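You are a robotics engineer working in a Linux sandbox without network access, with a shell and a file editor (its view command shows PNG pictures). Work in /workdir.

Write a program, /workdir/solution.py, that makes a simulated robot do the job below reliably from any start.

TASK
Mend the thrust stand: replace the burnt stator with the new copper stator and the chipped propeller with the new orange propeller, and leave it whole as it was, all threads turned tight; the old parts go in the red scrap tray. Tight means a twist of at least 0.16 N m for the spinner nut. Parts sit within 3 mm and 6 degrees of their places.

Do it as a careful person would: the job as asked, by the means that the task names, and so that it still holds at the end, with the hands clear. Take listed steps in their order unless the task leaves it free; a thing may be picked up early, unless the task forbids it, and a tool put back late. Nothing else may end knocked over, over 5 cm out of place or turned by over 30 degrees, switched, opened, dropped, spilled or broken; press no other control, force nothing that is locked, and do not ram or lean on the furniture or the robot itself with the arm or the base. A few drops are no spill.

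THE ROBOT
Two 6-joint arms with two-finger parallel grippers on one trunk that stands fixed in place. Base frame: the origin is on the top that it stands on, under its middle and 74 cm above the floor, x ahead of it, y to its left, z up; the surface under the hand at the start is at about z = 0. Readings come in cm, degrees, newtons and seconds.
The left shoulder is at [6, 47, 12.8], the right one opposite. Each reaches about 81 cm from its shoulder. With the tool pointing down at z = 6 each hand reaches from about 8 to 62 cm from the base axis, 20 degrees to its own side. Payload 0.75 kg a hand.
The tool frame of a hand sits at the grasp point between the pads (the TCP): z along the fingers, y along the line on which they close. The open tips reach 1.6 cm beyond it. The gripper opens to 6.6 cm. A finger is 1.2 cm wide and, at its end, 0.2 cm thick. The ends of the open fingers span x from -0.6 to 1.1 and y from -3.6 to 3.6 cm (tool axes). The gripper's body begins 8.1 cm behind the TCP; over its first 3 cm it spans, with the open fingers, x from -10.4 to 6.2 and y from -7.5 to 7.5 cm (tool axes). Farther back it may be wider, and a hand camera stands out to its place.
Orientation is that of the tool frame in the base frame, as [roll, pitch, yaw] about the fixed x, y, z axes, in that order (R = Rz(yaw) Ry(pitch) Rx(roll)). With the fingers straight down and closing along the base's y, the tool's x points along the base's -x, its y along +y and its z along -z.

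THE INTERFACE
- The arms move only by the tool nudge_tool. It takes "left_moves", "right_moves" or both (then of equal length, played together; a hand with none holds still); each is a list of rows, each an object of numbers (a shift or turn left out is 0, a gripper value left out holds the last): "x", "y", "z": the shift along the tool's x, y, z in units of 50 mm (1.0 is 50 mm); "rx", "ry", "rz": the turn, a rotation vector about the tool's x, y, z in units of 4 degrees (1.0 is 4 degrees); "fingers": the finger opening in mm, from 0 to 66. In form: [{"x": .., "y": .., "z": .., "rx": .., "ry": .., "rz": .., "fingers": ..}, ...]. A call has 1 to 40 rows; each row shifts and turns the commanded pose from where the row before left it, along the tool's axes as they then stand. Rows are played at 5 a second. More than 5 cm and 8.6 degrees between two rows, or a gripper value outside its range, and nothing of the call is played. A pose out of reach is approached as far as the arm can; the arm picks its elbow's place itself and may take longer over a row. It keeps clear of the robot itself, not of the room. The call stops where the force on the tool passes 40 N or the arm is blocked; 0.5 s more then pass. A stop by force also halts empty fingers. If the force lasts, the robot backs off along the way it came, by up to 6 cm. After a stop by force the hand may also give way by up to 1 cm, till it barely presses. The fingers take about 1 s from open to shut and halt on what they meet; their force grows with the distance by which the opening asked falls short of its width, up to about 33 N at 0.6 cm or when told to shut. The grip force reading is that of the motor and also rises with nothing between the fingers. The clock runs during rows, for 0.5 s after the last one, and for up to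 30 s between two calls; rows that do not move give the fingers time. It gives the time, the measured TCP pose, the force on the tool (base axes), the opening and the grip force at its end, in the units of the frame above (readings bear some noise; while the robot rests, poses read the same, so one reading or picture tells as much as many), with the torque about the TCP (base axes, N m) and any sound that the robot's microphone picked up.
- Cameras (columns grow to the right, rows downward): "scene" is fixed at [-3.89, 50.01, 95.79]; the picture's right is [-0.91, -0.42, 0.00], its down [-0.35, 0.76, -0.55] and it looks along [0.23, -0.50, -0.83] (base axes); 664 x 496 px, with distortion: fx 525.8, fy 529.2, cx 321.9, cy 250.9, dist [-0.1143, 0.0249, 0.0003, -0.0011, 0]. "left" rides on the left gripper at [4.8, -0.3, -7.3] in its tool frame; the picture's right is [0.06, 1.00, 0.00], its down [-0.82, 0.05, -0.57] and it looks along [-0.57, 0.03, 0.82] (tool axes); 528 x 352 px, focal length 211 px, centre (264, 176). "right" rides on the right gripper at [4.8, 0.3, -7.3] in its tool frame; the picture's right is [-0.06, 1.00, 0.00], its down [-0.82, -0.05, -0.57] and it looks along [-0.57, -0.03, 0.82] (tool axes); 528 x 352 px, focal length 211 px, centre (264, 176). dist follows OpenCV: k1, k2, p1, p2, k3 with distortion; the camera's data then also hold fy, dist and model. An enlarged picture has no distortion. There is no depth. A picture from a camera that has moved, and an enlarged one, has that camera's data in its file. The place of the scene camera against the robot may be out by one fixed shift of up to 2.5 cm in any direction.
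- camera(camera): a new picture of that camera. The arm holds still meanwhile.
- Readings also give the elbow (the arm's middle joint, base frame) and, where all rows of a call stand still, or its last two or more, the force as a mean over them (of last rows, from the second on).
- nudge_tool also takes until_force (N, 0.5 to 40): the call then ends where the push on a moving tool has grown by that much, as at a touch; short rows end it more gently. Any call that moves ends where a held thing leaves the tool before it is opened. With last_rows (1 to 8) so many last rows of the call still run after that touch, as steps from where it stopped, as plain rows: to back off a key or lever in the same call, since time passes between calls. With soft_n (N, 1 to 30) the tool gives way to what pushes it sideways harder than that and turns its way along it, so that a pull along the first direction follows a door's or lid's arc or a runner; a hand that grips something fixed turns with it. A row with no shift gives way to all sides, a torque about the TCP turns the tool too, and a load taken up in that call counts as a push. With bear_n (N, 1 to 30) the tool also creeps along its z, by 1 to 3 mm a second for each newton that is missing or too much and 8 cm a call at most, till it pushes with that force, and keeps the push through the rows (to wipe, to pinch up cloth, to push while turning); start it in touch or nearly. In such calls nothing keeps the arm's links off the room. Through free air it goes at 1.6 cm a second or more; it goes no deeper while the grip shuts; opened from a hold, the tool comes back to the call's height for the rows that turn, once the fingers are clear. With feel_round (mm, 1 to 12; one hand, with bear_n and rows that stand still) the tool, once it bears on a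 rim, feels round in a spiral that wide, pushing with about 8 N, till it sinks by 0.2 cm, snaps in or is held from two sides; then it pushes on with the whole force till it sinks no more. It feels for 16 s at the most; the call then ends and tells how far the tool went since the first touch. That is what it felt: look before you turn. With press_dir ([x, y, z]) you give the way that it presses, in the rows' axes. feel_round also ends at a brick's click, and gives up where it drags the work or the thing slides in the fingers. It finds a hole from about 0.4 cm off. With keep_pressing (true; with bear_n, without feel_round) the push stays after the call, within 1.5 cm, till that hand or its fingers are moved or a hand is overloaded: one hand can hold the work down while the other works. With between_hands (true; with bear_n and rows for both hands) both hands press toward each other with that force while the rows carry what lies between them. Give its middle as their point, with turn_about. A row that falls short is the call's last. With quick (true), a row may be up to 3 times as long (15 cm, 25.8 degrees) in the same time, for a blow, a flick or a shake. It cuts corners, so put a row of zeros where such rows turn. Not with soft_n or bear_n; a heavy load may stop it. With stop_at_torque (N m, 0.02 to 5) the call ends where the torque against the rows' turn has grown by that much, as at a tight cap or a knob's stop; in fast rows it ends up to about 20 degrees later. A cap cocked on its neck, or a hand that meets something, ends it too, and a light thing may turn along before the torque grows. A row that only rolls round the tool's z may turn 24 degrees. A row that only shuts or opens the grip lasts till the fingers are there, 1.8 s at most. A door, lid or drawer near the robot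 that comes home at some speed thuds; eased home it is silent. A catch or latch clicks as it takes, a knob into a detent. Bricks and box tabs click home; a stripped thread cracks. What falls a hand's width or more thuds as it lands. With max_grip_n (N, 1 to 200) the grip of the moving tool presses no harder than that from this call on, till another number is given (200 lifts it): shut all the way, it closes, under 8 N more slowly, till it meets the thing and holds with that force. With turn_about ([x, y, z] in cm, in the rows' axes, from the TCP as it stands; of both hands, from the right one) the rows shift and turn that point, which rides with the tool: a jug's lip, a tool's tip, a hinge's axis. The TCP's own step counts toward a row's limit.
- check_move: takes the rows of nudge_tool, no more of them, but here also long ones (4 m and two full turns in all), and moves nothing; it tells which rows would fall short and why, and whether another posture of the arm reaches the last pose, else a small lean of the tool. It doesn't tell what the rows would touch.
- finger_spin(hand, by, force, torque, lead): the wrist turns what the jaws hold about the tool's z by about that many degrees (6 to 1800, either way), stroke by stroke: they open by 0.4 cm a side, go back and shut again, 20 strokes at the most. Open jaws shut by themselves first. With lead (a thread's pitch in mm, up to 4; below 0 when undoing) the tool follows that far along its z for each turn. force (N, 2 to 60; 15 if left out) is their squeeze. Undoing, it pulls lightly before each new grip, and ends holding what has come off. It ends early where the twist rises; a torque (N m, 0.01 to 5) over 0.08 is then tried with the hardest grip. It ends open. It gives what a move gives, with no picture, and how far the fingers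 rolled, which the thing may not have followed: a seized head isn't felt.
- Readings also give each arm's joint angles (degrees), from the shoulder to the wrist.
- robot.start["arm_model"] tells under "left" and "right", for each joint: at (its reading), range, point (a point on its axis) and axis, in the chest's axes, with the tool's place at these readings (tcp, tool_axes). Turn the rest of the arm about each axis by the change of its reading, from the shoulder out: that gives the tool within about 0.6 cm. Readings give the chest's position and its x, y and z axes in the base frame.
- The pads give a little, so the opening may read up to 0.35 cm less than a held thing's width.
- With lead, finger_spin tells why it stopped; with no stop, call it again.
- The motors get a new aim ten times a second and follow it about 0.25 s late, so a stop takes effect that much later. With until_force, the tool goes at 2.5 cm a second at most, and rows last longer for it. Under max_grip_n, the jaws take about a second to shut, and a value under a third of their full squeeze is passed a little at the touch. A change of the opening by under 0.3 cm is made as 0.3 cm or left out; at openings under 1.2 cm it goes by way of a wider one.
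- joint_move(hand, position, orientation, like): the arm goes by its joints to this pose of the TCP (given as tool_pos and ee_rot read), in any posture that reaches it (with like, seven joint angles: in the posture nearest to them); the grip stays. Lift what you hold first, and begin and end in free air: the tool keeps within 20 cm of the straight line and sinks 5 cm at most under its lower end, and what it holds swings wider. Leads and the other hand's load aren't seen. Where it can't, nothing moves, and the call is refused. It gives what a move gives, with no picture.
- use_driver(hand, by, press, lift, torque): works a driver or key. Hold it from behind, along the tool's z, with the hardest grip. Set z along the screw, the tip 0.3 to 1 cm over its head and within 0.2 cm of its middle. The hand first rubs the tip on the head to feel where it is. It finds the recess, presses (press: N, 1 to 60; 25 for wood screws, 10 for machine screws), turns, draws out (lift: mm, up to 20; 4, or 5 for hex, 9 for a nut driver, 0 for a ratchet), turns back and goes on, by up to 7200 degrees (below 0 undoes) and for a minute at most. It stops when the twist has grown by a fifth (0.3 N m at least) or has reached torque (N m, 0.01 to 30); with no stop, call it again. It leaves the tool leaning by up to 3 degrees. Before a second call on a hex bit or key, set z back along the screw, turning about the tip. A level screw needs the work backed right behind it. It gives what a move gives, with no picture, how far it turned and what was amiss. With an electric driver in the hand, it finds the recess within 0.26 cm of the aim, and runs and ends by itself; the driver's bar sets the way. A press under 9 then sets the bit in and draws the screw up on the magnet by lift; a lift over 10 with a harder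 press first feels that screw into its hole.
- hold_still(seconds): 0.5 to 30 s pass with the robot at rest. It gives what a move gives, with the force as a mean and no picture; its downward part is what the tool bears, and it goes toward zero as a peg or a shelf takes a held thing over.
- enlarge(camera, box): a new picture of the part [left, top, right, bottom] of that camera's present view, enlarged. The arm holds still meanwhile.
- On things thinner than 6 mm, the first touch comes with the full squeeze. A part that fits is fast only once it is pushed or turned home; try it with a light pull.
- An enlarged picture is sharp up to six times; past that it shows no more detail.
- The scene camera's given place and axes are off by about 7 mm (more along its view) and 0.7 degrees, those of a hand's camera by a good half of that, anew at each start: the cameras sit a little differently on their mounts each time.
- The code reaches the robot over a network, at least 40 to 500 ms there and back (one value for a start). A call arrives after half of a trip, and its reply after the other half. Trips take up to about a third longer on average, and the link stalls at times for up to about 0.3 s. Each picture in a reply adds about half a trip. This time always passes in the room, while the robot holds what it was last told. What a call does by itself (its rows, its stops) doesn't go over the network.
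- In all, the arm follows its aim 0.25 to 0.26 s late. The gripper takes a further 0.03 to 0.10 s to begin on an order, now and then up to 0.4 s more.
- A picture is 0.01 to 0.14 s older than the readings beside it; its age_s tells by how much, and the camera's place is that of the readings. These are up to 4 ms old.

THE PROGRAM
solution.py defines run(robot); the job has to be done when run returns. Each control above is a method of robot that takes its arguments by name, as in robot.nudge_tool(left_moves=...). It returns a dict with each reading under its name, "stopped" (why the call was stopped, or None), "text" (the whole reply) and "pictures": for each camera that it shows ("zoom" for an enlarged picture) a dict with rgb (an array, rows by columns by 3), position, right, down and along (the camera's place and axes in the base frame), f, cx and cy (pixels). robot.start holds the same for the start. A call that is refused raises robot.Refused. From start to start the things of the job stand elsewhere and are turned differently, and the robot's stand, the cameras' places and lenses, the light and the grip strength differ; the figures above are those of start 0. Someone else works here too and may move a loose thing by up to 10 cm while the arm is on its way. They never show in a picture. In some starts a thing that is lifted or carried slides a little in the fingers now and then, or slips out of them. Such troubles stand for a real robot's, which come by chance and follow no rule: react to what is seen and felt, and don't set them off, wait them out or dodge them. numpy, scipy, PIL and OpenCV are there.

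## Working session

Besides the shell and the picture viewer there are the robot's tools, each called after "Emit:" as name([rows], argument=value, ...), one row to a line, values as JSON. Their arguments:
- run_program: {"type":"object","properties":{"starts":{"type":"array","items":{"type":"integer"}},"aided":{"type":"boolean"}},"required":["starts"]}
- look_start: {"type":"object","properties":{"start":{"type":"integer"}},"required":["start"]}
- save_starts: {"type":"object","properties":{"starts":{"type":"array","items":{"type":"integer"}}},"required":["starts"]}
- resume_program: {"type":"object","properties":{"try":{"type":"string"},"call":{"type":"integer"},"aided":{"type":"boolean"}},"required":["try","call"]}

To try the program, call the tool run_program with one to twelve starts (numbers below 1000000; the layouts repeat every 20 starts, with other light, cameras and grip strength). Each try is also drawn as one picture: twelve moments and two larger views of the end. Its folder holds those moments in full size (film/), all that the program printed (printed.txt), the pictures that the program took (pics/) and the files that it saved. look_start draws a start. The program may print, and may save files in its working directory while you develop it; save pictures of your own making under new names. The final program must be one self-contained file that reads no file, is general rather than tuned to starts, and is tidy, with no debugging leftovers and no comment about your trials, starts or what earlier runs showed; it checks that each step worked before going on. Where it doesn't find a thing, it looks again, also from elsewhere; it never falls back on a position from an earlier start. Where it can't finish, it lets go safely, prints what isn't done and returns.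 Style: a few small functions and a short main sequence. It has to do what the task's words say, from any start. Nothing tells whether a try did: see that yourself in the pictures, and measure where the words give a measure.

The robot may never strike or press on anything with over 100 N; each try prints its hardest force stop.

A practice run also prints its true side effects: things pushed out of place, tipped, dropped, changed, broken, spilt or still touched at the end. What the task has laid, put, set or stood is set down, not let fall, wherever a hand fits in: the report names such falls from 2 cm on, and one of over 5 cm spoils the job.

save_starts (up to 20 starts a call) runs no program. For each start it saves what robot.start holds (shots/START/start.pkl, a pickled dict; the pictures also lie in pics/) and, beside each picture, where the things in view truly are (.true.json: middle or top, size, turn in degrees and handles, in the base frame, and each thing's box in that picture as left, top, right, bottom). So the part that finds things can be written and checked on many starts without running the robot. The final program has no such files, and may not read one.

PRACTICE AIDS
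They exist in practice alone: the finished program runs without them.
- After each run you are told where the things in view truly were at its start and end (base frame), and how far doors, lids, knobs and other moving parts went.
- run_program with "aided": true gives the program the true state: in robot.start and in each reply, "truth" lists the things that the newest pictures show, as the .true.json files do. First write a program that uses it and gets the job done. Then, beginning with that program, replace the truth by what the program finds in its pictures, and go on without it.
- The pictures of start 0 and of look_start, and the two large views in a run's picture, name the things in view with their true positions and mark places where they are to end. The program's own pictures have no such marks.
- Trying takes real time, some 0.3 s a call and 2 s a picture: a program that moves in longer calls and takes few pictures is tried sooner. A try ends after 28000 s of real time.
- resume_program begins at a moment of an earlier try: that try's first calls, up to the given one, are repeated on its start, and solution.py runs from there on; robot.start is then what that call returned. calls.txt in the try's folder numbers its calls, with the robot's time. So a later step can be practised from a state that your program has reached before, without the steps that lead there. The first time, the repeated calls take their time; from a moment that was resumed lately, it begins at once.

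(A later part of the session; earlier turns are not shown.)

```bash
cd /workdir && cat src/a_base.py
```

```text
"""Mends the thrust stand: takes its stack apart, swaps stator and propeller, and builds it up again.

A View finds known outlines in a picture, an Arm moves a hand and learns the errors of its readings, the Bench keeps a
map of the table and chooses places and grasps, and the Job handles the parts. The main sequence is at the end.

Lengths are in cm and angles in degrees. A pose is a 4 x 4 matrix; that of a part lies in the middle of its foot.
"""
from collections import Counter
from contextlib import suppress
from dataclasses import dataclass, replace
from functools import cached_property
from itertools import islice, product
from typing import Callable

import cv2
import numpy as np
from numpy.linalg import inv, norm
from scipy.optimize import least_squares, minimize
from scipy.spatial.distance import cdist


class Failed(Exception):
    """A step cannot be done."""


class Lost(Failed):
    """A part is not where it should be."""


class Stuck(Failed):
    """A hand does not get to where it should go."""


# ---------------------------------------------------------------- geometry

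def frame(shift=(0, 0, 0), turn=(0, 0, 0)):
    T = np.eye(4)
    T[:3, :3], T[:3, 3] = cv2.Rodrigues(np.radians(np.array(turn, float)))[0], shift
    return T


def turned(yaw):
    return frame(turn=(0, 0, yaw))


def raised(T, dz):
    return frame((0, 0, dz)) @ T


def turn_of(T):
    return np.degrees(cv2.Rodrigues(np.ascontiguousarray(T[:3, :3]))[0].ravel())


def heading(v):
    return np.degrees(np.arctan2(v[1], v[0]))


def carry(T, points):
    return np.asarray(points, float) @ T[:3, :3].T + T[:3, 3]


def unit(v):
    return v / (norm(v, axis=-1, keepdims=True) + 1e-9)


def apart(A, B):
    """Distance between two poses as seen from above."""
    return norm(A[:2, 3] - B[:2, 3])


def upright(T):
    return T[2, 2] > 0.95


def angle_between(A, B):
    return norm(turn_of(A @ inv(B)))


def pose_of(position, *axes):
    u, _, vt = np.linalg.svd(np.transpose(axes))
    T = frame(position)
    T[:3, :3] = u @ vt
    return T


# ---------------------------------------------------------------- colours

BEIGE = np.float32([169, 157, 131])  # the table's colour


def ratio(rgb, a, b):
    return np.log((rgb[..., a] + 8) / (rgb[..., b] + 8))


def blue(rgb):
    return (ratio(rgb, 2, 0) > 0.45) & (ratio(rgb, 2, 1) > 0.15)


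def green(rgb):
    return (ratio(rgb, 1, 0) > 0.25) & (ratio(rgb, 1, 2) > 0.02)


def red(rgb):
    return (ratio(rgb, 0, 1) > 0.55) & (ratio(rgb, 1, 2) < 0.3)


def orange(rgb):
    return (ratio(rgb, 0, 1) > 0.25) & (ratio(rgb, 1, 2) > 0.35)


def warm(rgb):
    return (ratio(rgb, 0, 1) > 0.18) & (ratio(rgb, 0, 1) < 1)


def copper(rgb):
    return (ratio(rgb, 0, 1) > 0.27) & (ratio(rgb, 1, 2) > 0.18)


def grey(rgb):
    return (abs(ratio(rgb, 0, 1)) < 0.3) & (abs(ratio(rgb, 1, 2)) < 0.35)


def dark(rgb):
    return grey(rgb) & (rgb.max(-1) < 110)


def black(rgb):
    return grey(rgb) & (rgb.max(-1) < 0.45 * np.percentile(rgb.max(-1), 70))


def steel(rgb):
    return grey(rgb) & (abs(cv2.blur(ratio(rgb, 0, 2), (5, 5))) < 0.18)


def morph(mask, operation, cells):
    return cv2.morphologyEx(mask.astype(np.uint8), operation, np.ones((cells, cells))) > 0


def patches(mask, least):
    """The connected patches of a mask that have at least so many pixels."""
    _, labels, stats, _ = cv2.connectedComponentsWithStats(mask.astype(np.uint8), connectivity=4)
    return mask & (stats[labels, cv2.CC_STAT_AREA] >= least)


def silhouette(rgb, colours):
    """Of the wide patches that are made up of some colours, the one with the most of the first near the middle."""
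    masks = [colour(rgb) for colour in colours]
    middle = (abs(np.indices(rgb.shape[:2]).T / rgb.shape[:2] - 0.5) < 0.25).all(-1).T
    mask = morph(morph(np.any(masks, axis=0), cv2.MORPH_CLOSE, 5), cv2.MORPH_OPEN, 15)
    labels = cv2.connectedComponents(mask.astype(np.uint8))[1]
    return mask & (labels == np.bincount(labels[mask & masks[0] & middle], minlength=1).argmax())


def even(rgb):
    smooth = cv2.GaussianBlur(np.log(rgb + 12), (0, 0), 1.0)
    return np.hypot(*np.gradient(smooth, axis=(0, 1))).max(-1) < 0.025


def balance(rgb):
    """The gains that undo a camera's cast. They go by the table, the yellowest of the wide and light surfaces."""
    tint = cv2.blur(ratio(rgb, 0, 2), (5, 5))
    wide = even(rgb) & (ratio(rgb, 0, 1) < ratio(rgb, 1, 2) + 0.15) & (rgb.max(-1) > 70)
    return BEIGE / np.median(rgb[wide & (abs(tint - np.percentile(tint[wide], 80)) < 0.04)], axis=0)


def bare(rgb):
    """The pixels of a picture that show the empty table."""
    tint, light, smooth = cv2.blur(np.dstack([ratio(rgb, 0, 1), ratio(rgb, 1, 2)]), (5, 5)), rgb.max(-1), even(rgb)
    sure = smooth & grey(rgb) & (light > 80) & (abs(tint.sum(-1) - ratio(BEIGE, 0, 2)) < 0.06)
    if sure.sum() < 1000:
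        return np.zeros_like(sure)
    alike = (norm(tint - np.median(tint[sure], axis=0), axis=-1) < 0.1) & (light > 0.5 * np.median(light[sure]))
    return patches(smooth & alike, 400)


# ---------------------------------------------------------------- shapes

ALL, NEAR, FAR = (-180, 180), (-70, 70), (110, 250)  # arcs of a rim, counted from the side that faces the camera
PLATE = np.array([6.5, 10.5, 0.7])  # half width, half length and height of the stand's plate
TRAY, TRAY_FLOOR = np.array([8.5, 14.0, 3.0]), 0.4  # the same for the scrap tray, and the height of its floor
SHAFT_TOP = 14.2
SHAFT_RIMS = [(0.29, SHAFT_TOP, ALL), (0.4, 14.0, ALL)]
TUBE_TOP, THREAD_TOP, PITCH = 9.5, 14.0, 0.125
FINGER = np.array([(1.09, 0.84, 0.18), (0.79, 0.18, 1.68), (0.79, 0, 1.68), (-0.19, 0, 1.65), (-1.11, 0.25, -0.85)])


def joined(curves):
    return [np.vstack(c) for c in zip(*curves)]


def segment(a, b, n):
    a, b = np.array(a, float), np.array(b, float)
    return np.linspace(a, b, n + 2)[1:-1], np.tile(b - a, (n, 1))


def rim_outline(rims, eye):
    """Points and tangents of rims (radius, height, arc) round the z axis, for a camera at eye."""
    curves = []
    for r, z, (first, last) in rims:
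        a = np.radians(heading(eye) + np.linspace(first, last, int((last - first) / 15 * (1 + r)), endpoint=False))
        curves.append((np.c_[r * np.cos(a), r * np.sin(a), z + 0 * a], np.c_[-np.sin(a), np.cos(a), 0 * a]))
    return joined(curves)


def dome_outline(eye):
    """The far contour of the spinner nut's dome."""
    t = np.sin(np.linspace(0, 1.5, 300))
    r, z = 1.327 * (1 - t ** 1.9) ** 0.6, 1.39 + 2.01 * t
    a = np.radians(np.linspace(95, 265, 48))
    facing = np.gradient(z) * (norm(eye[:2]) * np.cos(a)[:, None] - r) - np.gradient(r) * (eye[2] - z)
    k, a = (facing > 0).argmax(1), a + np.radians(heading(eye))
    points = np.c_[r[k] * np.cos(a), r[k] * np.sin(a), z[k]]
    return points, np.gradient(points, axis=0)


def plate_outline(eye):
    corners = PLATE * [(1, 1, 1), (-1, 1, 1), (-1, -1, 1), (1, -1, 1), (1, 1, 1)]
    sides = []
    for a, b in zip(corners, corners[1:]):
        drop = [0, 0, PLATE[2] * (np.cross(b - a, eye - a)[2] < 0)]
        sides.append(segment(a - drop, b - drop, 50))
    return joined(sides)


def finger_outline(gap):
    curves = []
    for s in (-1, 1):
        p = (FINGER + [0, gap / 2, 0]) * [1, s, 1]
        curves += [segment(*(p[i], p[i + 1])[::s], 12) for i in (0, 2, 3)]
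    return joined(curves)


def bored(radius, height, bore, foot=True):
    """The rims of a chamfered disc with a hole."""
    outer = [(radius, height - 0.06, ALL), (radius - 0.06, height, NEAR)]
    inner = [(bore, height - 0.06, ALL), (bore + 0.06, height, FAR)]
    return outer + inner + [(radius, 0.06, NEAR)] * foot


@dataclass(eq=False)
class Part:
    name: str
    seat: float  # height of its foot on the stand
    height: float
    width: float  # where the fingers take it
    grip: float  # height of the fingertips over its foot
    rims: list
    colour: Callable
    face: float  # a radius at which its top shows that colour
    flanks: tuple = ()  # its colours as seen from the side; none if it cannot lie on that
    fold: int = 0  # how often its looks repeat in a turn; 0 if it is plain
    marks: tuple = ()  # the radii at which that shows
    blade: float = 0.0  # how far it reaches along its x
    sheen: Callable = None  # the colour of its top, if light may wash that out
    hollow: float = 0.0  # how far over its foot the hole for the shaft begins
    ledges: tuple = ()  # other heights at which its foot may come to rest on the shaft
    domed: bool = False

    def outline(self, eye):
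        return joined([rim_outline(self.rims, eye)] + ([dome_outline(eye)] if self.domed else []))

    @property
    def half(self):
        """Half its extent along its x and y."""
        return np.array([max(self.blade, self.width / 2), self.width / 2])

    @property
    def hull(self):
        """Rims that span its convex outline."""
        taper = [(1, 0), (1, 0.4), (0.82, 0.68), (0.52, 0.88), (0.1, 1)] if self.domed else [(1, 0), (1, 1)]
        return [(r * self.width / 2, z * self.height, ALL) for r, z in taper]

    def flipped(self, pose):
        return pose @ frame((0, 0, self.height), (180, 0, 0))

    def resting(self, point, yaw, tilt):
        """Its pose when it is tilted, has its middle over a point and reaches down to that."""
        pose = frame(point, (0, 0, yaw)) @ frame(turn=(0, tilt, 0)) @ frame((0, 0, -self.height / 2))
        return raised(pose, abs(pose[2, [0, 2]]) @ [self.width / 2, self.height / 2])

    def spine(self, pose):
        """Points along the part as it lies at a pose."""
        return carry(pose, [(x, 0, self.height) for x in np.linspace(-self.blade, self.blade, int(self.blade) * 2 + 1)])


NUT_RIMS = [(1.395, 1.37, (-80, 80)), (1.327, 1.39, (-80, 80)), (1.39, 0.05, NEAR)]
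BELL_CAP = [(2.585, 3.27, ALL), (2.585, 2.85, ALL)]
NUT = Part("spinner nut", 13.2, 3.4, 2.8, 0.45, NUT_RIMS, grey, 0.3, (steel,), ledges=(THREAD_TOP,), domed=True)
WASHER = Part("red prop washer", 12.4, 0.7, 2.8, 0.2, bored(1.392, 0.7, 0.44), red, 0.9, (red,))
OLD_PROP = Part("chipped propeller", 11.3, 1.1, 2.0, 0.35, bored(0.994, 1.1, 0.44), dark, 0.75,
                fold=2, marks=(4, 5, 6, 7, 8), blade=11.4, sheen=grey)
HUB = Part("knurled drive hub", 10.1, 1.2, 2.4, 0.3, bored(1.193, 1.2, 0.44), grey, 0.8, (steel,))
BELL = Part("motor bell", 6.8, 3.3, 5.2, 1.6, bored(2.585, 3.3, 0.44, False), green, 1.0, (green, black),
            fold=6, marks=(1.55, 1.7, 1.85), hollow=2.9)
OLD_STATOR = Part("burnt stator", 6.6, 2.4, 4.2, 1.0, bored(1.093, 2.4, 0.745, False), dark, 1.5, (black, steel),
                  fold=12, ledges=(TUBE_TOP,))
NEW_PROP = replace(OLD_PROP, name="new orange propeller", colour=orange, sheen=warm)
NEW_STATOR = replace(OLD_STATOR, name="new copper stator", colour=copper, flanks=(copper, black, steel),
                     marks=(1.4, 1.55, 1.7))


# ---------------------------------------------------------------- pictures

class View:
    """A picture of a hand camera, with the joint angles and the camera's pose at which it was taken."""

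    def __init__(self, picture, gains, q, pose):
        self.rgb, self.q, self.pose = np.float32(picture["rgb"] * gains), q, pose
        self.f, self.centre = picture["f"], np.array([picture["cx"], picture["cy"]]) - 0.5

    @cached_property
    def table(self):
        return bare(self.rgb)

    def project(self, points, pose=None):
        d = carry(inv(self.pose if pose is None else pose), points)
        return self.centre + self.f * d[..., :2] / np.maximum(d[..., 2:], 1e-3)

    def sample(self, uv, image=None):
        uv, image = uv.astype(np.float32), self.rgb if image is None else image.astype(np.float32)
        return cv2.remap(image, uv[..., 0], uv[..., 1], cv2.INTER_LINEAR)

    def shows(self, mask, points):
        """Whether a mask over the picture is set at these points of the room (rows by columns by 3)."""
        return self.sample(self.project(points), mask) > 0.5

    def edges(self, points, tangents, reach, test, pose):
        """The strongest edges that pass a colour test across an outline: its points, their pixels and the normals."""
        uv = self.project(points, pose)
        t = unit(self.project(points + 0.01 * tangents, pose) - uv)
        normal = np.stack([-t[:, 1], t[:, 0]], 1)
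        s = np.arange(-reach - 3, reach + 3.01, 0.5)
        across = uv[:, None] + normal[:, None] * s[:, None]
        line, within = self.sample(across), self.sample(across, np.ones(self.rgb.shape[:2])) > 0.99
        inner, outer = line[:, :-12], line[:, 12:]
        slope = ((line[:, 7:-5] - line[:, 5:-7]) * unit(outer - inner)).sum(-1)
        score = slope * (test(inner, outer) & within[:, :-12] & within[:, 12:])
        i, k = np.arange(len(uv)), np.clip(score.argmax(1), 1, score.shape[1] - 2)
        a, b, c = slope[i, k - 1], slope[i, k], slope[i, k + 1]
        ok = (score[i, k] > 8) & (b >= a) & (b >= c)
        found = uv + normal * (s[k + 6] + 0.25 * (a - c) / np.minimum(a - 2 * b + c, -1e-6))[:, None]
        return points[ok], found[ok], normal[ok]

    def misfit(self, edges, pose):
        points, found, normal = edges
        return ((self.project(points, pose) - found) * normal).sum(1)

    def fit_camera(self, pose, outline, test, spread):
        """The camera's pose that lays an outline on the picture's edges, and those edges (None if too few fit)."""
        x = np.zeros(6)
        moved = lambda x: pose @ frame(x[:3], x[3:])
        for reach in (40, 25, 12, 6, 3, 2):
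            edges = self.edges(*outline(moved(x)[:3, 3]), reach, test, moved(x))
            misfit = lambda x: np.r_[self.misfit(edges, moved(x)), 0.5 * x / spread]
            x = least_squares(misfit, x, loss="cauchy", f_scale=reach / 4).x
        fits = len(edges[0]) >= 45 and np.median(abs(self.misfit(edges, moved(x)))) < 0.5
        return moved(x), edges if fits else None

    def edge_field(self, sigma):
        """The edges' directions as doubled angles, each weighted by how much it stands out from its surroundings."""
        gy, gx = np.gradient(cv2.GaussianBlur(self.rgb, (0, 0), sigma) * sigma, axis=(0, 1))
        xx, yy, xy = (gx * gx).sum(-1), (gy * gy).sum(-1), (gx * gy).sum(-1)
        around = xx + yy + 2 * cv2.GaussianBlur(xx + yy, (0, 0), 2 * sigma + 2) + 6
        return (1.6 * np.dstack([xx - yy, 2 * xy]) / around[..., None]).astype(np.float32)

    def agreement(self, field, curve, pose, shifts=np.zeros((1, 3))):
        """How well an outline at a pose follows the picture's edges, for each shift of it."""
        points = carry(pose, curve[0])
        t = unit(self.project(carry(pose, curve[0] + 0.01 * unit(curve[1]))) - self.project(points))
        expected = np.c_[t[:, 1] ** 2 - t[:, 0] ** 2, -2 * t[:, 0] * t[:, 1]]
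        return (self.sample(self.project(points + shifts[:, None]), field) * expected).sum(-1).mean(1)

    def locate(self, outline, pose, span, depth=0.7, tilt=0.0):
        """The pose near a guess at which an outline fits best, and a score.

        It is sought span far sideways and depth far along the line of sight; tilt is how far it may well lean."""
        pixels = self.f / norm(pose[:3, 3] - self.pose[:3, 3])
        for step in (max(0.08 if depth else 0.03, span / 20), 0.025):
            curve = outline(carry(inv(pose), self.pose[:3, 3]))
            middle = frame(curve[0].mean(0))
            axes = np.array([pose[:3, 0], pose[:3, 1], 3 * (depth > 0) * unit((pose @ middle - self.pose)[:3, 3])])
            field, across = self.edge_field(max(0.7, 0.45 * step * pixels)), np.arange(-span, span + 0.01, step)
            shifts = np.array(list(product(across, across, np.arange(-depth / 3, depth / 3 + 0.01, step)))) @ axes
            pose = frame(shifts[self.agreement(field, curve, pose, shifts).argmax()]) @ pose
            span, depth = 2 * step, min(depth, 0.45)
        moved = lambda x: frame(0.02 * x[:3] @ axes) @ pose @ middle @ frame(turn=(*x[3:] * tilt, 0)) @ inv(middle)
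        cost = lambda x: 0.002 * x[3:] @ x[3:] - self.agreement(field, curve, moved(x))[0]
        options = dict(initial_simplex=np.eye(6, 5, -1), xatol=0.05)
        best = minimize(cost, np.zeros(5), method="Nelder-Mead", options=options)
        return moved(best.x), -best.fun

    def hull_misfit(self, pixels, points):
        """By how many cm the convex outline of points of the room misses that of some pixels, all round."""
        ways = np.array([np.cos(np.radians(np.arange(0, 360, 10))), np.sin(np.radians(np.arange(0, 360, 10)))])
        miss = (self.project(points) @ ways).max(0) - (pixels @ ways).max(0)
        return miss * norm(points[0] - self.pose[:3, 3]) / self.f

    def circles(self, colour, pose, radii, z):
        """Where circles round a pose show a colour: the share of the radii, for each degree."""
        a = np.radians(np.arange(360))
        points = np.array([np.c_[r * np.cos(a), r * np.sin(a), z + 0 * a] for r in radii])
        return self.shows(colour(self.rgb), carry(pose, points)).mean(0)

    def twist(self, part, pose):
        """By how much a part is turned against a pose, as far as its looks tell."""
        angles = np.radians(np.arange(360))
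        share = self.circles(part.colour, pose, part.marks, part.height - (0.55 if part.blade else 0.05))
        share *= np.cos(angles) ** 2 if part.blade else 1  # the fingers stand beside the blades
        return np.angle(share @ np.exp(1j * part.fold * angles), deg=True) / part.fold

    def recognise(self, part, pose, span, depth, tilt, least):
        """The pose of a part near a guess; None if its shape scores too low or its colour does not bear it out."""
        pose, score = self.locate(part.outline, pose, span, depth, tilt)
        coloured = self.circles(part.sheen or part.colour, pose, [part.face], part.height - 0.05).mean()
        return pose if score > least and coloured > 0.25 else None

    def fit_hull(self, part, mask, rims, point, leeway, tilts):
        """The pose at which the convex outline of some rims of a part fits a mask, and how badly it does.

        It is sought between two tilts and over a point that is as high as its lowest one, give or take the leeway."""
        if not mask.any():
            return None, np.inf
        pixels, points = cv2.convexHull(cv2.findNonZero(mask.astype(np.uint8)))[:, 0], rim_outline(rims, np.ones(3))[0]
        posed = lambda x: part.resting(point + x[:3], *x[3:])
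        misfit = lambda x: np.r_[20 * self.hull_misfit(pixels, carry(posed(x), points)), 5 * x[:3]]
        cap = lambda x, z: self.circles(green, posed(x), [2.45], z).mean() if part is BELL else 0
        bounds = [-3, -3, -leeway, -90, tilts[0]], [3, 3, leeway, 450, tilts[1]]
        fits = [least_squares(misfit, [0, 0, 0, yaw, tilt], bounds=bounds, loss="soft_l1")
                for yaw, tilt in product(range(0, 360, 60), np.linspace(*tilts, 7)[1::2])]
        best = min(fits, key=lambda fit: fit.cost - 200 * min(0.3, cap(fit.x, 3.1) - cap(fit.x, 0.1)))
        return posed(best.x), best.cost
```

```bash
cd /workdir && cat src/b_arm.py
```

```text
# ---------------------------------------------------------------- the arms

TIP = np.array([0.25, 0.0, 1.65])  # the middle between the fingertips, in the tool frame
BODY = list(product((-10.4, 6.2), (-7.5, 7.5), [-8.1]))  # the corners of the gripper's body
PLAY = np.array([0.13, 0.9, 0.4, 0.1, 0.17, 0.1])  # how far each joint trails its command
LOW, HIGH = np.array([-170, -70, 27, -120, 15, -168]), np.array([170, 66, 168, 120, 122, 168])
UPPER_ARM, UPRIGHT = 30.6, -11.3  # its length, and the shoulder's angle at which it stands straight up
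SHOULDER = 12  # how far round the shoulder its housing may be in the way
CRUISE, OVER = 18.5, 31  # heights of the fingertips on their way, and where that passes tall things
POLE = np.array([(4.5 - 0.33 * z, 0, z) for z in range(9, 60, 2)])  # the middle of the robot's trunk


def tool_at(tips, yaw, lean=0.0):
    """The tool's pose with the fingertips at a point; the camera looks along yaw and the fingers lean that way."""
    return frame(tips, (0, 0, yaw)) @ frame(turn=(0, 180 - lean, 0)) @ frame(-TIP)


def rows_for(step):
    """The rows for a step of the tool: one, or as many as the limits of a row demand."""
    n = int(max(norm(step[:3, 3]) / 4.8, norm(turn_of(step)) / 8.3)) + 1
    knots = [frame(step[:3, 3] * i / n, turn_of(step) * i / n) for i in range(n + 1)]
    steps = [inv(a) @ b for a, b in zip(knots, knots[1:])]
    return [dict(zip(("x", "y", "z", "rx", "ry", "rz"), np.r_[s[:3, 3] / 5, turn_of(s) / 4].tolist())) for s in steps]


def stated_pose(picture):
    return pose_of(picture["position"], picture["right"], picture["down"], picture["along"])


class Arm:
    """An arm with its camera. Its poses are true ones, as far as calibrate has found the errors of the readings."""

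    def __init__(self, robot, side):
        self.robot, self.side, self.sign = robot, side, 1 if side == "left" else -1
        model, chest, used = robot.start["arm_model"][side], np.array(robot.start["chest position"]), [0, 1, 3, 4, 5, 6]
        self.zero, self.points = np.array(model["at"])[used], np.array(model["point"])[used] + chest
        self.axes, self.shoulder = unit(np.array(model["axis"])[used]), self.points[1]
        self.home = pose_of(model["tcp"] + chest, *model["tool_axes"])
        self.bias, self.bias_equations = np.zeros(3), [np.c_[0.3 * np.eye(3), np.zeros(3)]]
        self.read(robot.start)
        self.aim, self.way = self.q, np.zeros(6)
        self.mount = self.lens = inv(self.forward(self.q)[0]) @ stated_pose(robot.start["pictures"][side])
        self.error, self.plate_views = np.zeros(15), []
        self.gains = balance(np.float32(robot.start["pictures"][side]["rgb"]))
        self.fingers_seen = 0.0  # the share of the fingers' outline that bears out the lens's pose on the hand
        self.edge = 0.0  # how far the table is known to reach on this arm's side; a wall may stand there
        self.tall = np.empty((0, 2))  # points of the table on which tall things stand
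        self.part = self.held = None  # the part in the fingers and its pose in the tool frame

    # kinematics

    def forward(self, q):
        """The tool's pose as it is read at these joint angles, and its Jacobian."""
        T, axes, points = np.eye(4), [], []
        for axis, point, angle in zip(self.axes, self.points, q - self.zero):
            axes.append(T[:3, :3] @ axis)
            points.append(carry(T, point))
            joint = frame(turn=axis * angle)
            joint[:3, 3] = point - joint[:3, :3] @ point
            T = T @ joint
        T = T @ self.home
        return T, np.vstack([np.radians(np.cross(axes, T[:3, 3] - points)).T, np.transpose(axes)])

    def inverse(self, T, q):
        for _ in range(25):
            now, J = self.forward(q)
            miss = np.r_[T[:3, 3] - now[:3, 3], turn_of(T @ inv(now))]
            if abs(miss).max() < 1e-3:
                return (q + 180) % 360 - 180
            step = np.linalg.solve(J.T @ J + 1e-5 * np.eye(6), J.T @ miss)
            q = q + step / max(1, abs(step[:5]).max() / 20)
        return None

    def swing(self, T):
        """Maps the fixed shift between the readings of the tool and of its camera to its effect at a pose."""
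        return np.eye(3) - T[:3, :3] @ self.home[:3, :3].T

    def read(self, reply):
        roll, pitch, yaw = reply[self.side + "_ee_rot"]
        T = frame(reply[self.side + "_tool_pos"], (0, 0, yaw)) @ frame(turn=(0, pitch, 0)) @ frame(turn=(roll, 0, 0))
        joints = np.delete(reply[self.side + "_joint angles"], 2)
        q = self.inverse(frame(self.swing(T) @ self.bias) @ T, joints)
        self.q, self.gap, self.reply = joints if q is None else q, reply[self.side + "_finger_gap"], reply

    def camera_at(self, q, error=None):
        """The camera's true pose; the error holds offsets of the joints, the arm's foot and the camera's mount."""
        e = self.error if error is None else error
        return frame(e[6:9]) @ self.forward(q + e[:6])[0] @ self.lens @ frame(e[9:12], e[12:])

    def pose(self, q=None):
        return self.camera_at(self.q if q is None else q) @ inv(self.lens)

    def load(self):
        """The pose of the part in the fingers."""
        return self.pose() @ self.held

    def joints_for(self, T, near=None):
        e = self.error
        if near is None:
            out, yaw = heading(T[:3, 3] - self.shoulder), heading([T[1, 1] - T[0, 0], -T[0, 1] - T[1, 0]])
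            near = np.array([-self.sign * out, 15, 80, 0, 85, self.sign * (yaw - out)])
        q = self.inverse(frame(-e[6:9]) @ T @ self.lens @ inv(self.lens @ frame(e[9:12], e[12:])), near)
        return None if q is None else q - e[:6]

    def farthest_back(self, swivel):
        """The least angle of the shoulder at which the elbow keeps off a wall at the table's edge."""
        room = max(3.5, self.edge - abs(self.shoulder[1]) - 7)
        return UPRIGHT - np.degrees(np.arcsin(room / max(room, UPPER_ARM * np.sin(np.radians(swivel)))))

    def reach(self, T, swinging=False):
        """The joint angles for a pose, or None if it is out of reach; if swinging, the elbow needs room all round."""
        q = self.joints_for(T) if norm(carry(T, (0, 0, -20)) - self.shoulder) < 63 else None
        if q is None or (q < LOW).any() or (q > HIGH).any():
            return None
        return q if q[1] > self.farthest_back(90 if swinging else q[0]) else None

    def easiest(self, poses):
        """Of some poses, the one within reach that points across to the other arm and turns the last joint little."""
        strain = lambda T, q: np.inf if q is None else abs(q[5]) + 500 * self.sign * T[1, 2]
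        return min(poses, key=lambda T: strain(T, self.reach(T)))

    def gate(self, T, within=np.inf, height=CRUISE):
        """A pose lifted for travelling, and drawn in, pushed out or set more upright as the reach demands."""
        tips, tilt = carry(T, TIP), np.degrees(np.cross(T[:3, 2], (0, 0, -1)))
        back, lifted = (self.shoulder - tips) * [1, 1, 0], np.maximum(tips, [-np.inf, -np.inf, height])
        wanted = max(0, norm(back) - within)
        ways = product(range(-24, int(norm(back)) - 8), (0, 0.3, 0.6, 1))
        ways = sorted(ways, key=lambda way: abs(way[0] - wanted) + 40 * way[1])
        gates = (frame(lifted + d * unit(back), share * tilt) @ frame(-tips) @ T for d, share in ways)
        return next((gate for gate in gates if self.reach(gate, swinging=True) is not None), frame(lifted - tips) @ T)

    def path_to(self, T, step):
        """Joint angles along the way to a pose, which curves round the shoulder."""
        start, end = self.pose(), self.joints_for(T)
        if end is None:
            raise Stuck("the %s hand cannot reach its goal" % self.side)
        n = int(max(norm(T[:3, 3] - start[:3, 3]) / step, abs(end - self.q).max() / 5, angle_between(T, start) / 5)) + 1
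        a, b = (complex(*(P[:3, 3] - self.shoulder)[:2]) for P in (start, T))
        path = []
        for s in np.arange(1, n + 1) / n:
            q, out = self.q + s * (end - self.q), a * (b / a) ** s
            between = self.pose(q)
            between[:3, 3] = *(self.shoulder[:2] + [out.real, out.imag]), start[2, 3] + s * (T[2, 3] - start[2, 3])
            exact = self.joints_for(between, q)
            q = q if exact is None else np.clip(exact, LOW - 4, HIGH + 3)
            path.append(np.r_[q[0], max(q[1], self.farthest_back(q[0]) - 1), q[2:]])
        return path

    # motion

    def nudge(self, rows, **options):
        """Plays rows and tells whether they ran to their end."""
        for first in range(0, len(rows), 40):
            self.read(self.robot.nudge_tool(**{self.side + "_moves": rows[first:first + 40]}, **options))
            halted = self.reply["stopped"] or "out of reach" in self.reply["text"]
            if halted:
                self.aim, self.way = self.q, np.zeros(6)
                break
        if self.part and self.gap < self.part.width - 0.6:
            part, self.part = self.part, None
            raise Lost("the %s has slipped from the fingers" % part.name)
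        return not halted

    def follow(self, path, free=True):
        """Leads each joint along a path by its play. Through free air, what it falls short is made up next time."""
        rows, last = [], self.q
        for q in path:
            moved = abs(q - last) > 0.02 + PLAY / 4
            self.way, last = np.where(moved, np.sign(q - last), self.way), np.where(moved, q, last)
            aim = q + PLAY * self.way
            rows += rows_for(inv(self.forward(self.aim)[0]) @ self.forward(aim)[0])
            self.aim = aim
        done = self.nudge(rows)
        if done and free:
            self.aim = self.aim - np.clip(path[-1] - self.q, -1, 1)
        return done

    def move(self, T, step=2.0, free=True):
        return self.follow(self.path_to(T, step), free)

    def dip(self, dz, free=True):
        """Moves the tool a little up or down by the shoulder alone, while friction holds the other joints in line."""
        turn, n = np.eye(6)[1] * dz / self.forward(self.q)[1][2, 1], int(abs(dz) / 0.15) + 1
        self.way = np.zeros(6)
        return self.follow([self.q + turn * (i + 1) / n for i in range(n)], free)

    def settle(self, T, within=0.15, sideways=0.08):
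        """Comes down on a pose, then trims the height by the shoulder and what is left sideways by the wrist."""
        if (self.pose() - T)[2, 3] > 0.8:
            self.move(raised(T, 0.5), 0.5)
        going = self.move(T, 0.1)
        for _ in range(9):
            miss = carry(T, TIP) - carry(self.pose(), TIP)
            if not going or (abs(miss[2]) < within and norm(miss[:2]) < sideways and angle_between(self.pose(), T) < 2):
                break
            if norm(miss[:2]) > max(0.4, sideways) or angle_between(self.pose(), T) > 2:
                going = self.move(T, 0.2)
            elif abs(miss[2]) > within:
                going = self.dip(miss[2])
            else:
                turn = 0.8 * np.linalg.solve(self.forward(self.q)[1][:2, 3:5], miss[:2])
                going = self.follow([self.q + s * np.r_[0, 0, 0, turn, 0] for s in (0.5, 1)])
        if norm(carry(T, TIP) - carry(self.pose(), TIP)) > 1.2:
            raise Stuck("the %s hand does not get down to its goal" % self.side)

    def brushes(self, poses):
        """Whether the fingers or their load would come close to a tall thing at any of these poses or between them."""
        points = np.vstack([TIP, (0, -4, -6), (0, 4, -6), *(self.part.spine(self.held) if self.part else [])])
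        swept = np.array([carry(T, points) for T in poses])
        swept = np.linspace(swept[:-1], swept[1:], 8).reshape(-1, 3)
        return cdist(swept[swept[:, 2] < OVER - 2, :2], self.tall).min(initial=np.inf) < 4

    def go_to(self, T):
        if norm((self.pose() - T)[:3, 3]) > 0.7 or angle_between(self.pose(), T) > 3:
            if not (self.move(T) or norm((self.pose() - T)[:3, 3]) < 2.5 or self.move(T)):
                raise Stuck("the %s hand is stopped on its way" % self.side)

    def travel(self, T):
        """Goes up, across and down to a pose; near the trunk it draws in, and near tall things it keeps high."""
        if apart(self.pose(), T) > 1.5 or angle_between(self.pose(), T) > 10:
            start, end = self.gate(self.pose()), self.gate(T)
            far = apart(start, end) > 8 or angle_between(start, end) > 30
            by_trunk = norm(np.linspace(start[:2, 3], end[:2, 3], 21) - POLE[5, :2], axis=1).min() < 18
            self.go_to(start)
            for stop in [self.gate(start, 29), self.gate(end, 29), end] if far and by_trunk else [end]:
                if far and self.brushes([self.pose(q) for q in self.path_to(stop, 2.0)]):
                    self.go_to(self.gate(self.pose(), height=OVER))
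                    self.go_to(self.gate(stop, height=OVER))
                self.go_to(stop)
        self.go_to(T)

    def park(self):
        T = self.gate(tool_at((32, 38 * self.sign, 24), 0))
        if apart(self.pose(), T) > 3:
            self.travel(T)

    def roll(self, to, pace=20, **options):
        """Turns the last joint alone, by pace degrees a row, to an angle counted clockwise from its middle."""
        angle = to + self.sign * self.aim[5]
        n = int(abs(angle) / pace) + 1
        self.aim = np.r_[self.aim[:5], -self.sign * to]
        return self.nudge([{"rz": float(angle / n / 4)}] * n, **options)

    def fingers(self, gap):
        self.part = None
        rows = [{"fingers": float(np.clip(10 * gap, 0, 66))}, {}]
        if not self.nudge(rows):
            self.nudge(rows)

    def shut_on(self, part):
        """Shuts the fingers and checks that they have met something as wide as the part."""
        self.fingers(0)
        if not -0.5 < self.gap - part.width < 0.05:
            self.fingers(part.width + 1.6)
            raise Lost("the fingers have missed the %s" % part.name)
        self.part = part

    # sight

    def look(self, points=None, margin=0.0):
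        """A view of all that the camera sees, or enlarged so as to show these points with a margin round them."""
        if points is None:
            picture = self.robot.camera(camera=self.side)["pictures"][self.side]
        else:
            whole = View(self.robot.start["pictures"][self.side], self.gains, self.q, self.camera_at(self.q))
            size = np.array(whole.rgb.shape[1::-1])
            uv = np.clip(whole.project(points), 0, size)
            pad = margin * whole.f / max(3, carry(inv(whole.pose), points)[:, 2].mean())
            half = size * np.clip(((np.ptp(uv, axis=0) / 2 + pad) / size).max(), 1 / 12, 1 / 2)
            middle = np.clip((uv.min(0) + uv.max(0)) / 2, half, size - half)
            box = np.r_[middle - half, middle + half].round().astype(int).tolist()
            picture = self.robot.enlarge(camera=self.side, box=box)["pictures"]["zoom"]
        T = stated_pose(picture) @ inv(self.mount)
        self.bias_equations.append(np.c_[self.swing(T), T[:3, 3] - self.reply[self.side + "_tool_pos"]])
        equations = np.vstack(self.bias_equations)
        self.bias = np.linalg.lstsq(equations[:, :3], equations[:, 3], rcond=None)[0]
        q = self.inverse(T, self.q)
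        self.q = self.q if q is None else q
        return View(picture, self.gains, self.q, self.camera_at(self.q))

    def look_at(self, part, pose, margin):
        return self.look(carry(pose, part.outline(carry(inv(pose), self.camera_at(self.q)[:3, 3]))[0]), margin)

    def find_fingers(self):
        """Learns from the fingers' outline how the camera sits on the hand, if they stand out better than before."""
        self.fingers(4.4)
        outline, lens = finger_outline(self.gap), self.mount
        against_light = lambda inner, outer: (inner.max(-1) < 100) & (outer.max(-1) > inner.max(-1) + 35)
        for margin in (5, 1):
            view = self.look(carry(self.camera_at(self.q) @ inv(lens), outline[0]), margin)
            lens, edges = view.fit_camera(lens, lambda eye: outline, against_light, np.repeat([0.5, 0.15], 3))
        share = 0 if edges is None else len(edges[0]) / len(outline[0])
        if share > self.fingers_seen and norm((lens - self.mount)[:3, 3]) < 4 and angle_between(lens, self.mount) < 2.5:
            self.lens, self.fingers_seen = lens, share
        self.fingers(6.6)

    def calibrate(self, view, seen, stand, loose):
        """Fits the errors of the readings to one more view of the stand's plate, which it shows near the pose seen.

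        Returns the stand's pose, which is fitted along with them if loose."""
        guess, beige = inv(seen) @ view.pose, ratio(BEIGE, 0, 2)
        on_table = lambda inner, outer: (ratio(inner, 0, 2) < beige - 0.45) & (abs(ratio(outer, 0, 2) - beige) < 0.16)
        pose, edges = view.fit_camera(guess, plate_outline, on_table, np.repeat([1.0, 3.0], 3))
        if edges is None or angle_between(pose, guess) > 12:
            return stand
        self.plate_views.append((view, edges))
        swivel, foot, place = (1, 0.5, 10) if loose else (2, 2, 1e-3)
        spread = np.r_[swivel, 1, 1, 3, 3, 3, foot, foot, 1, np.repeat([0.15, 0.3, place], 3)]
        moved = lambda x: stand @ frame((*x[15:17], 0), (0, 0, x[17]))
        camera = lambda view, x: inv(moved(x)) @ self.camera_at(view.q, x[:15])
        misfit = lambda x: np.concatenate([v.misfit(e, camera(v, x)) for v, e in self.plate_views] + [x / spread])
        x = least_squares(misfit, np.r_[self.error, 0, 0, 0], loss="soft_l1", x_scale=spread, max_nfev=25).x
        self.error = x[:15]
        return moved(x)
```

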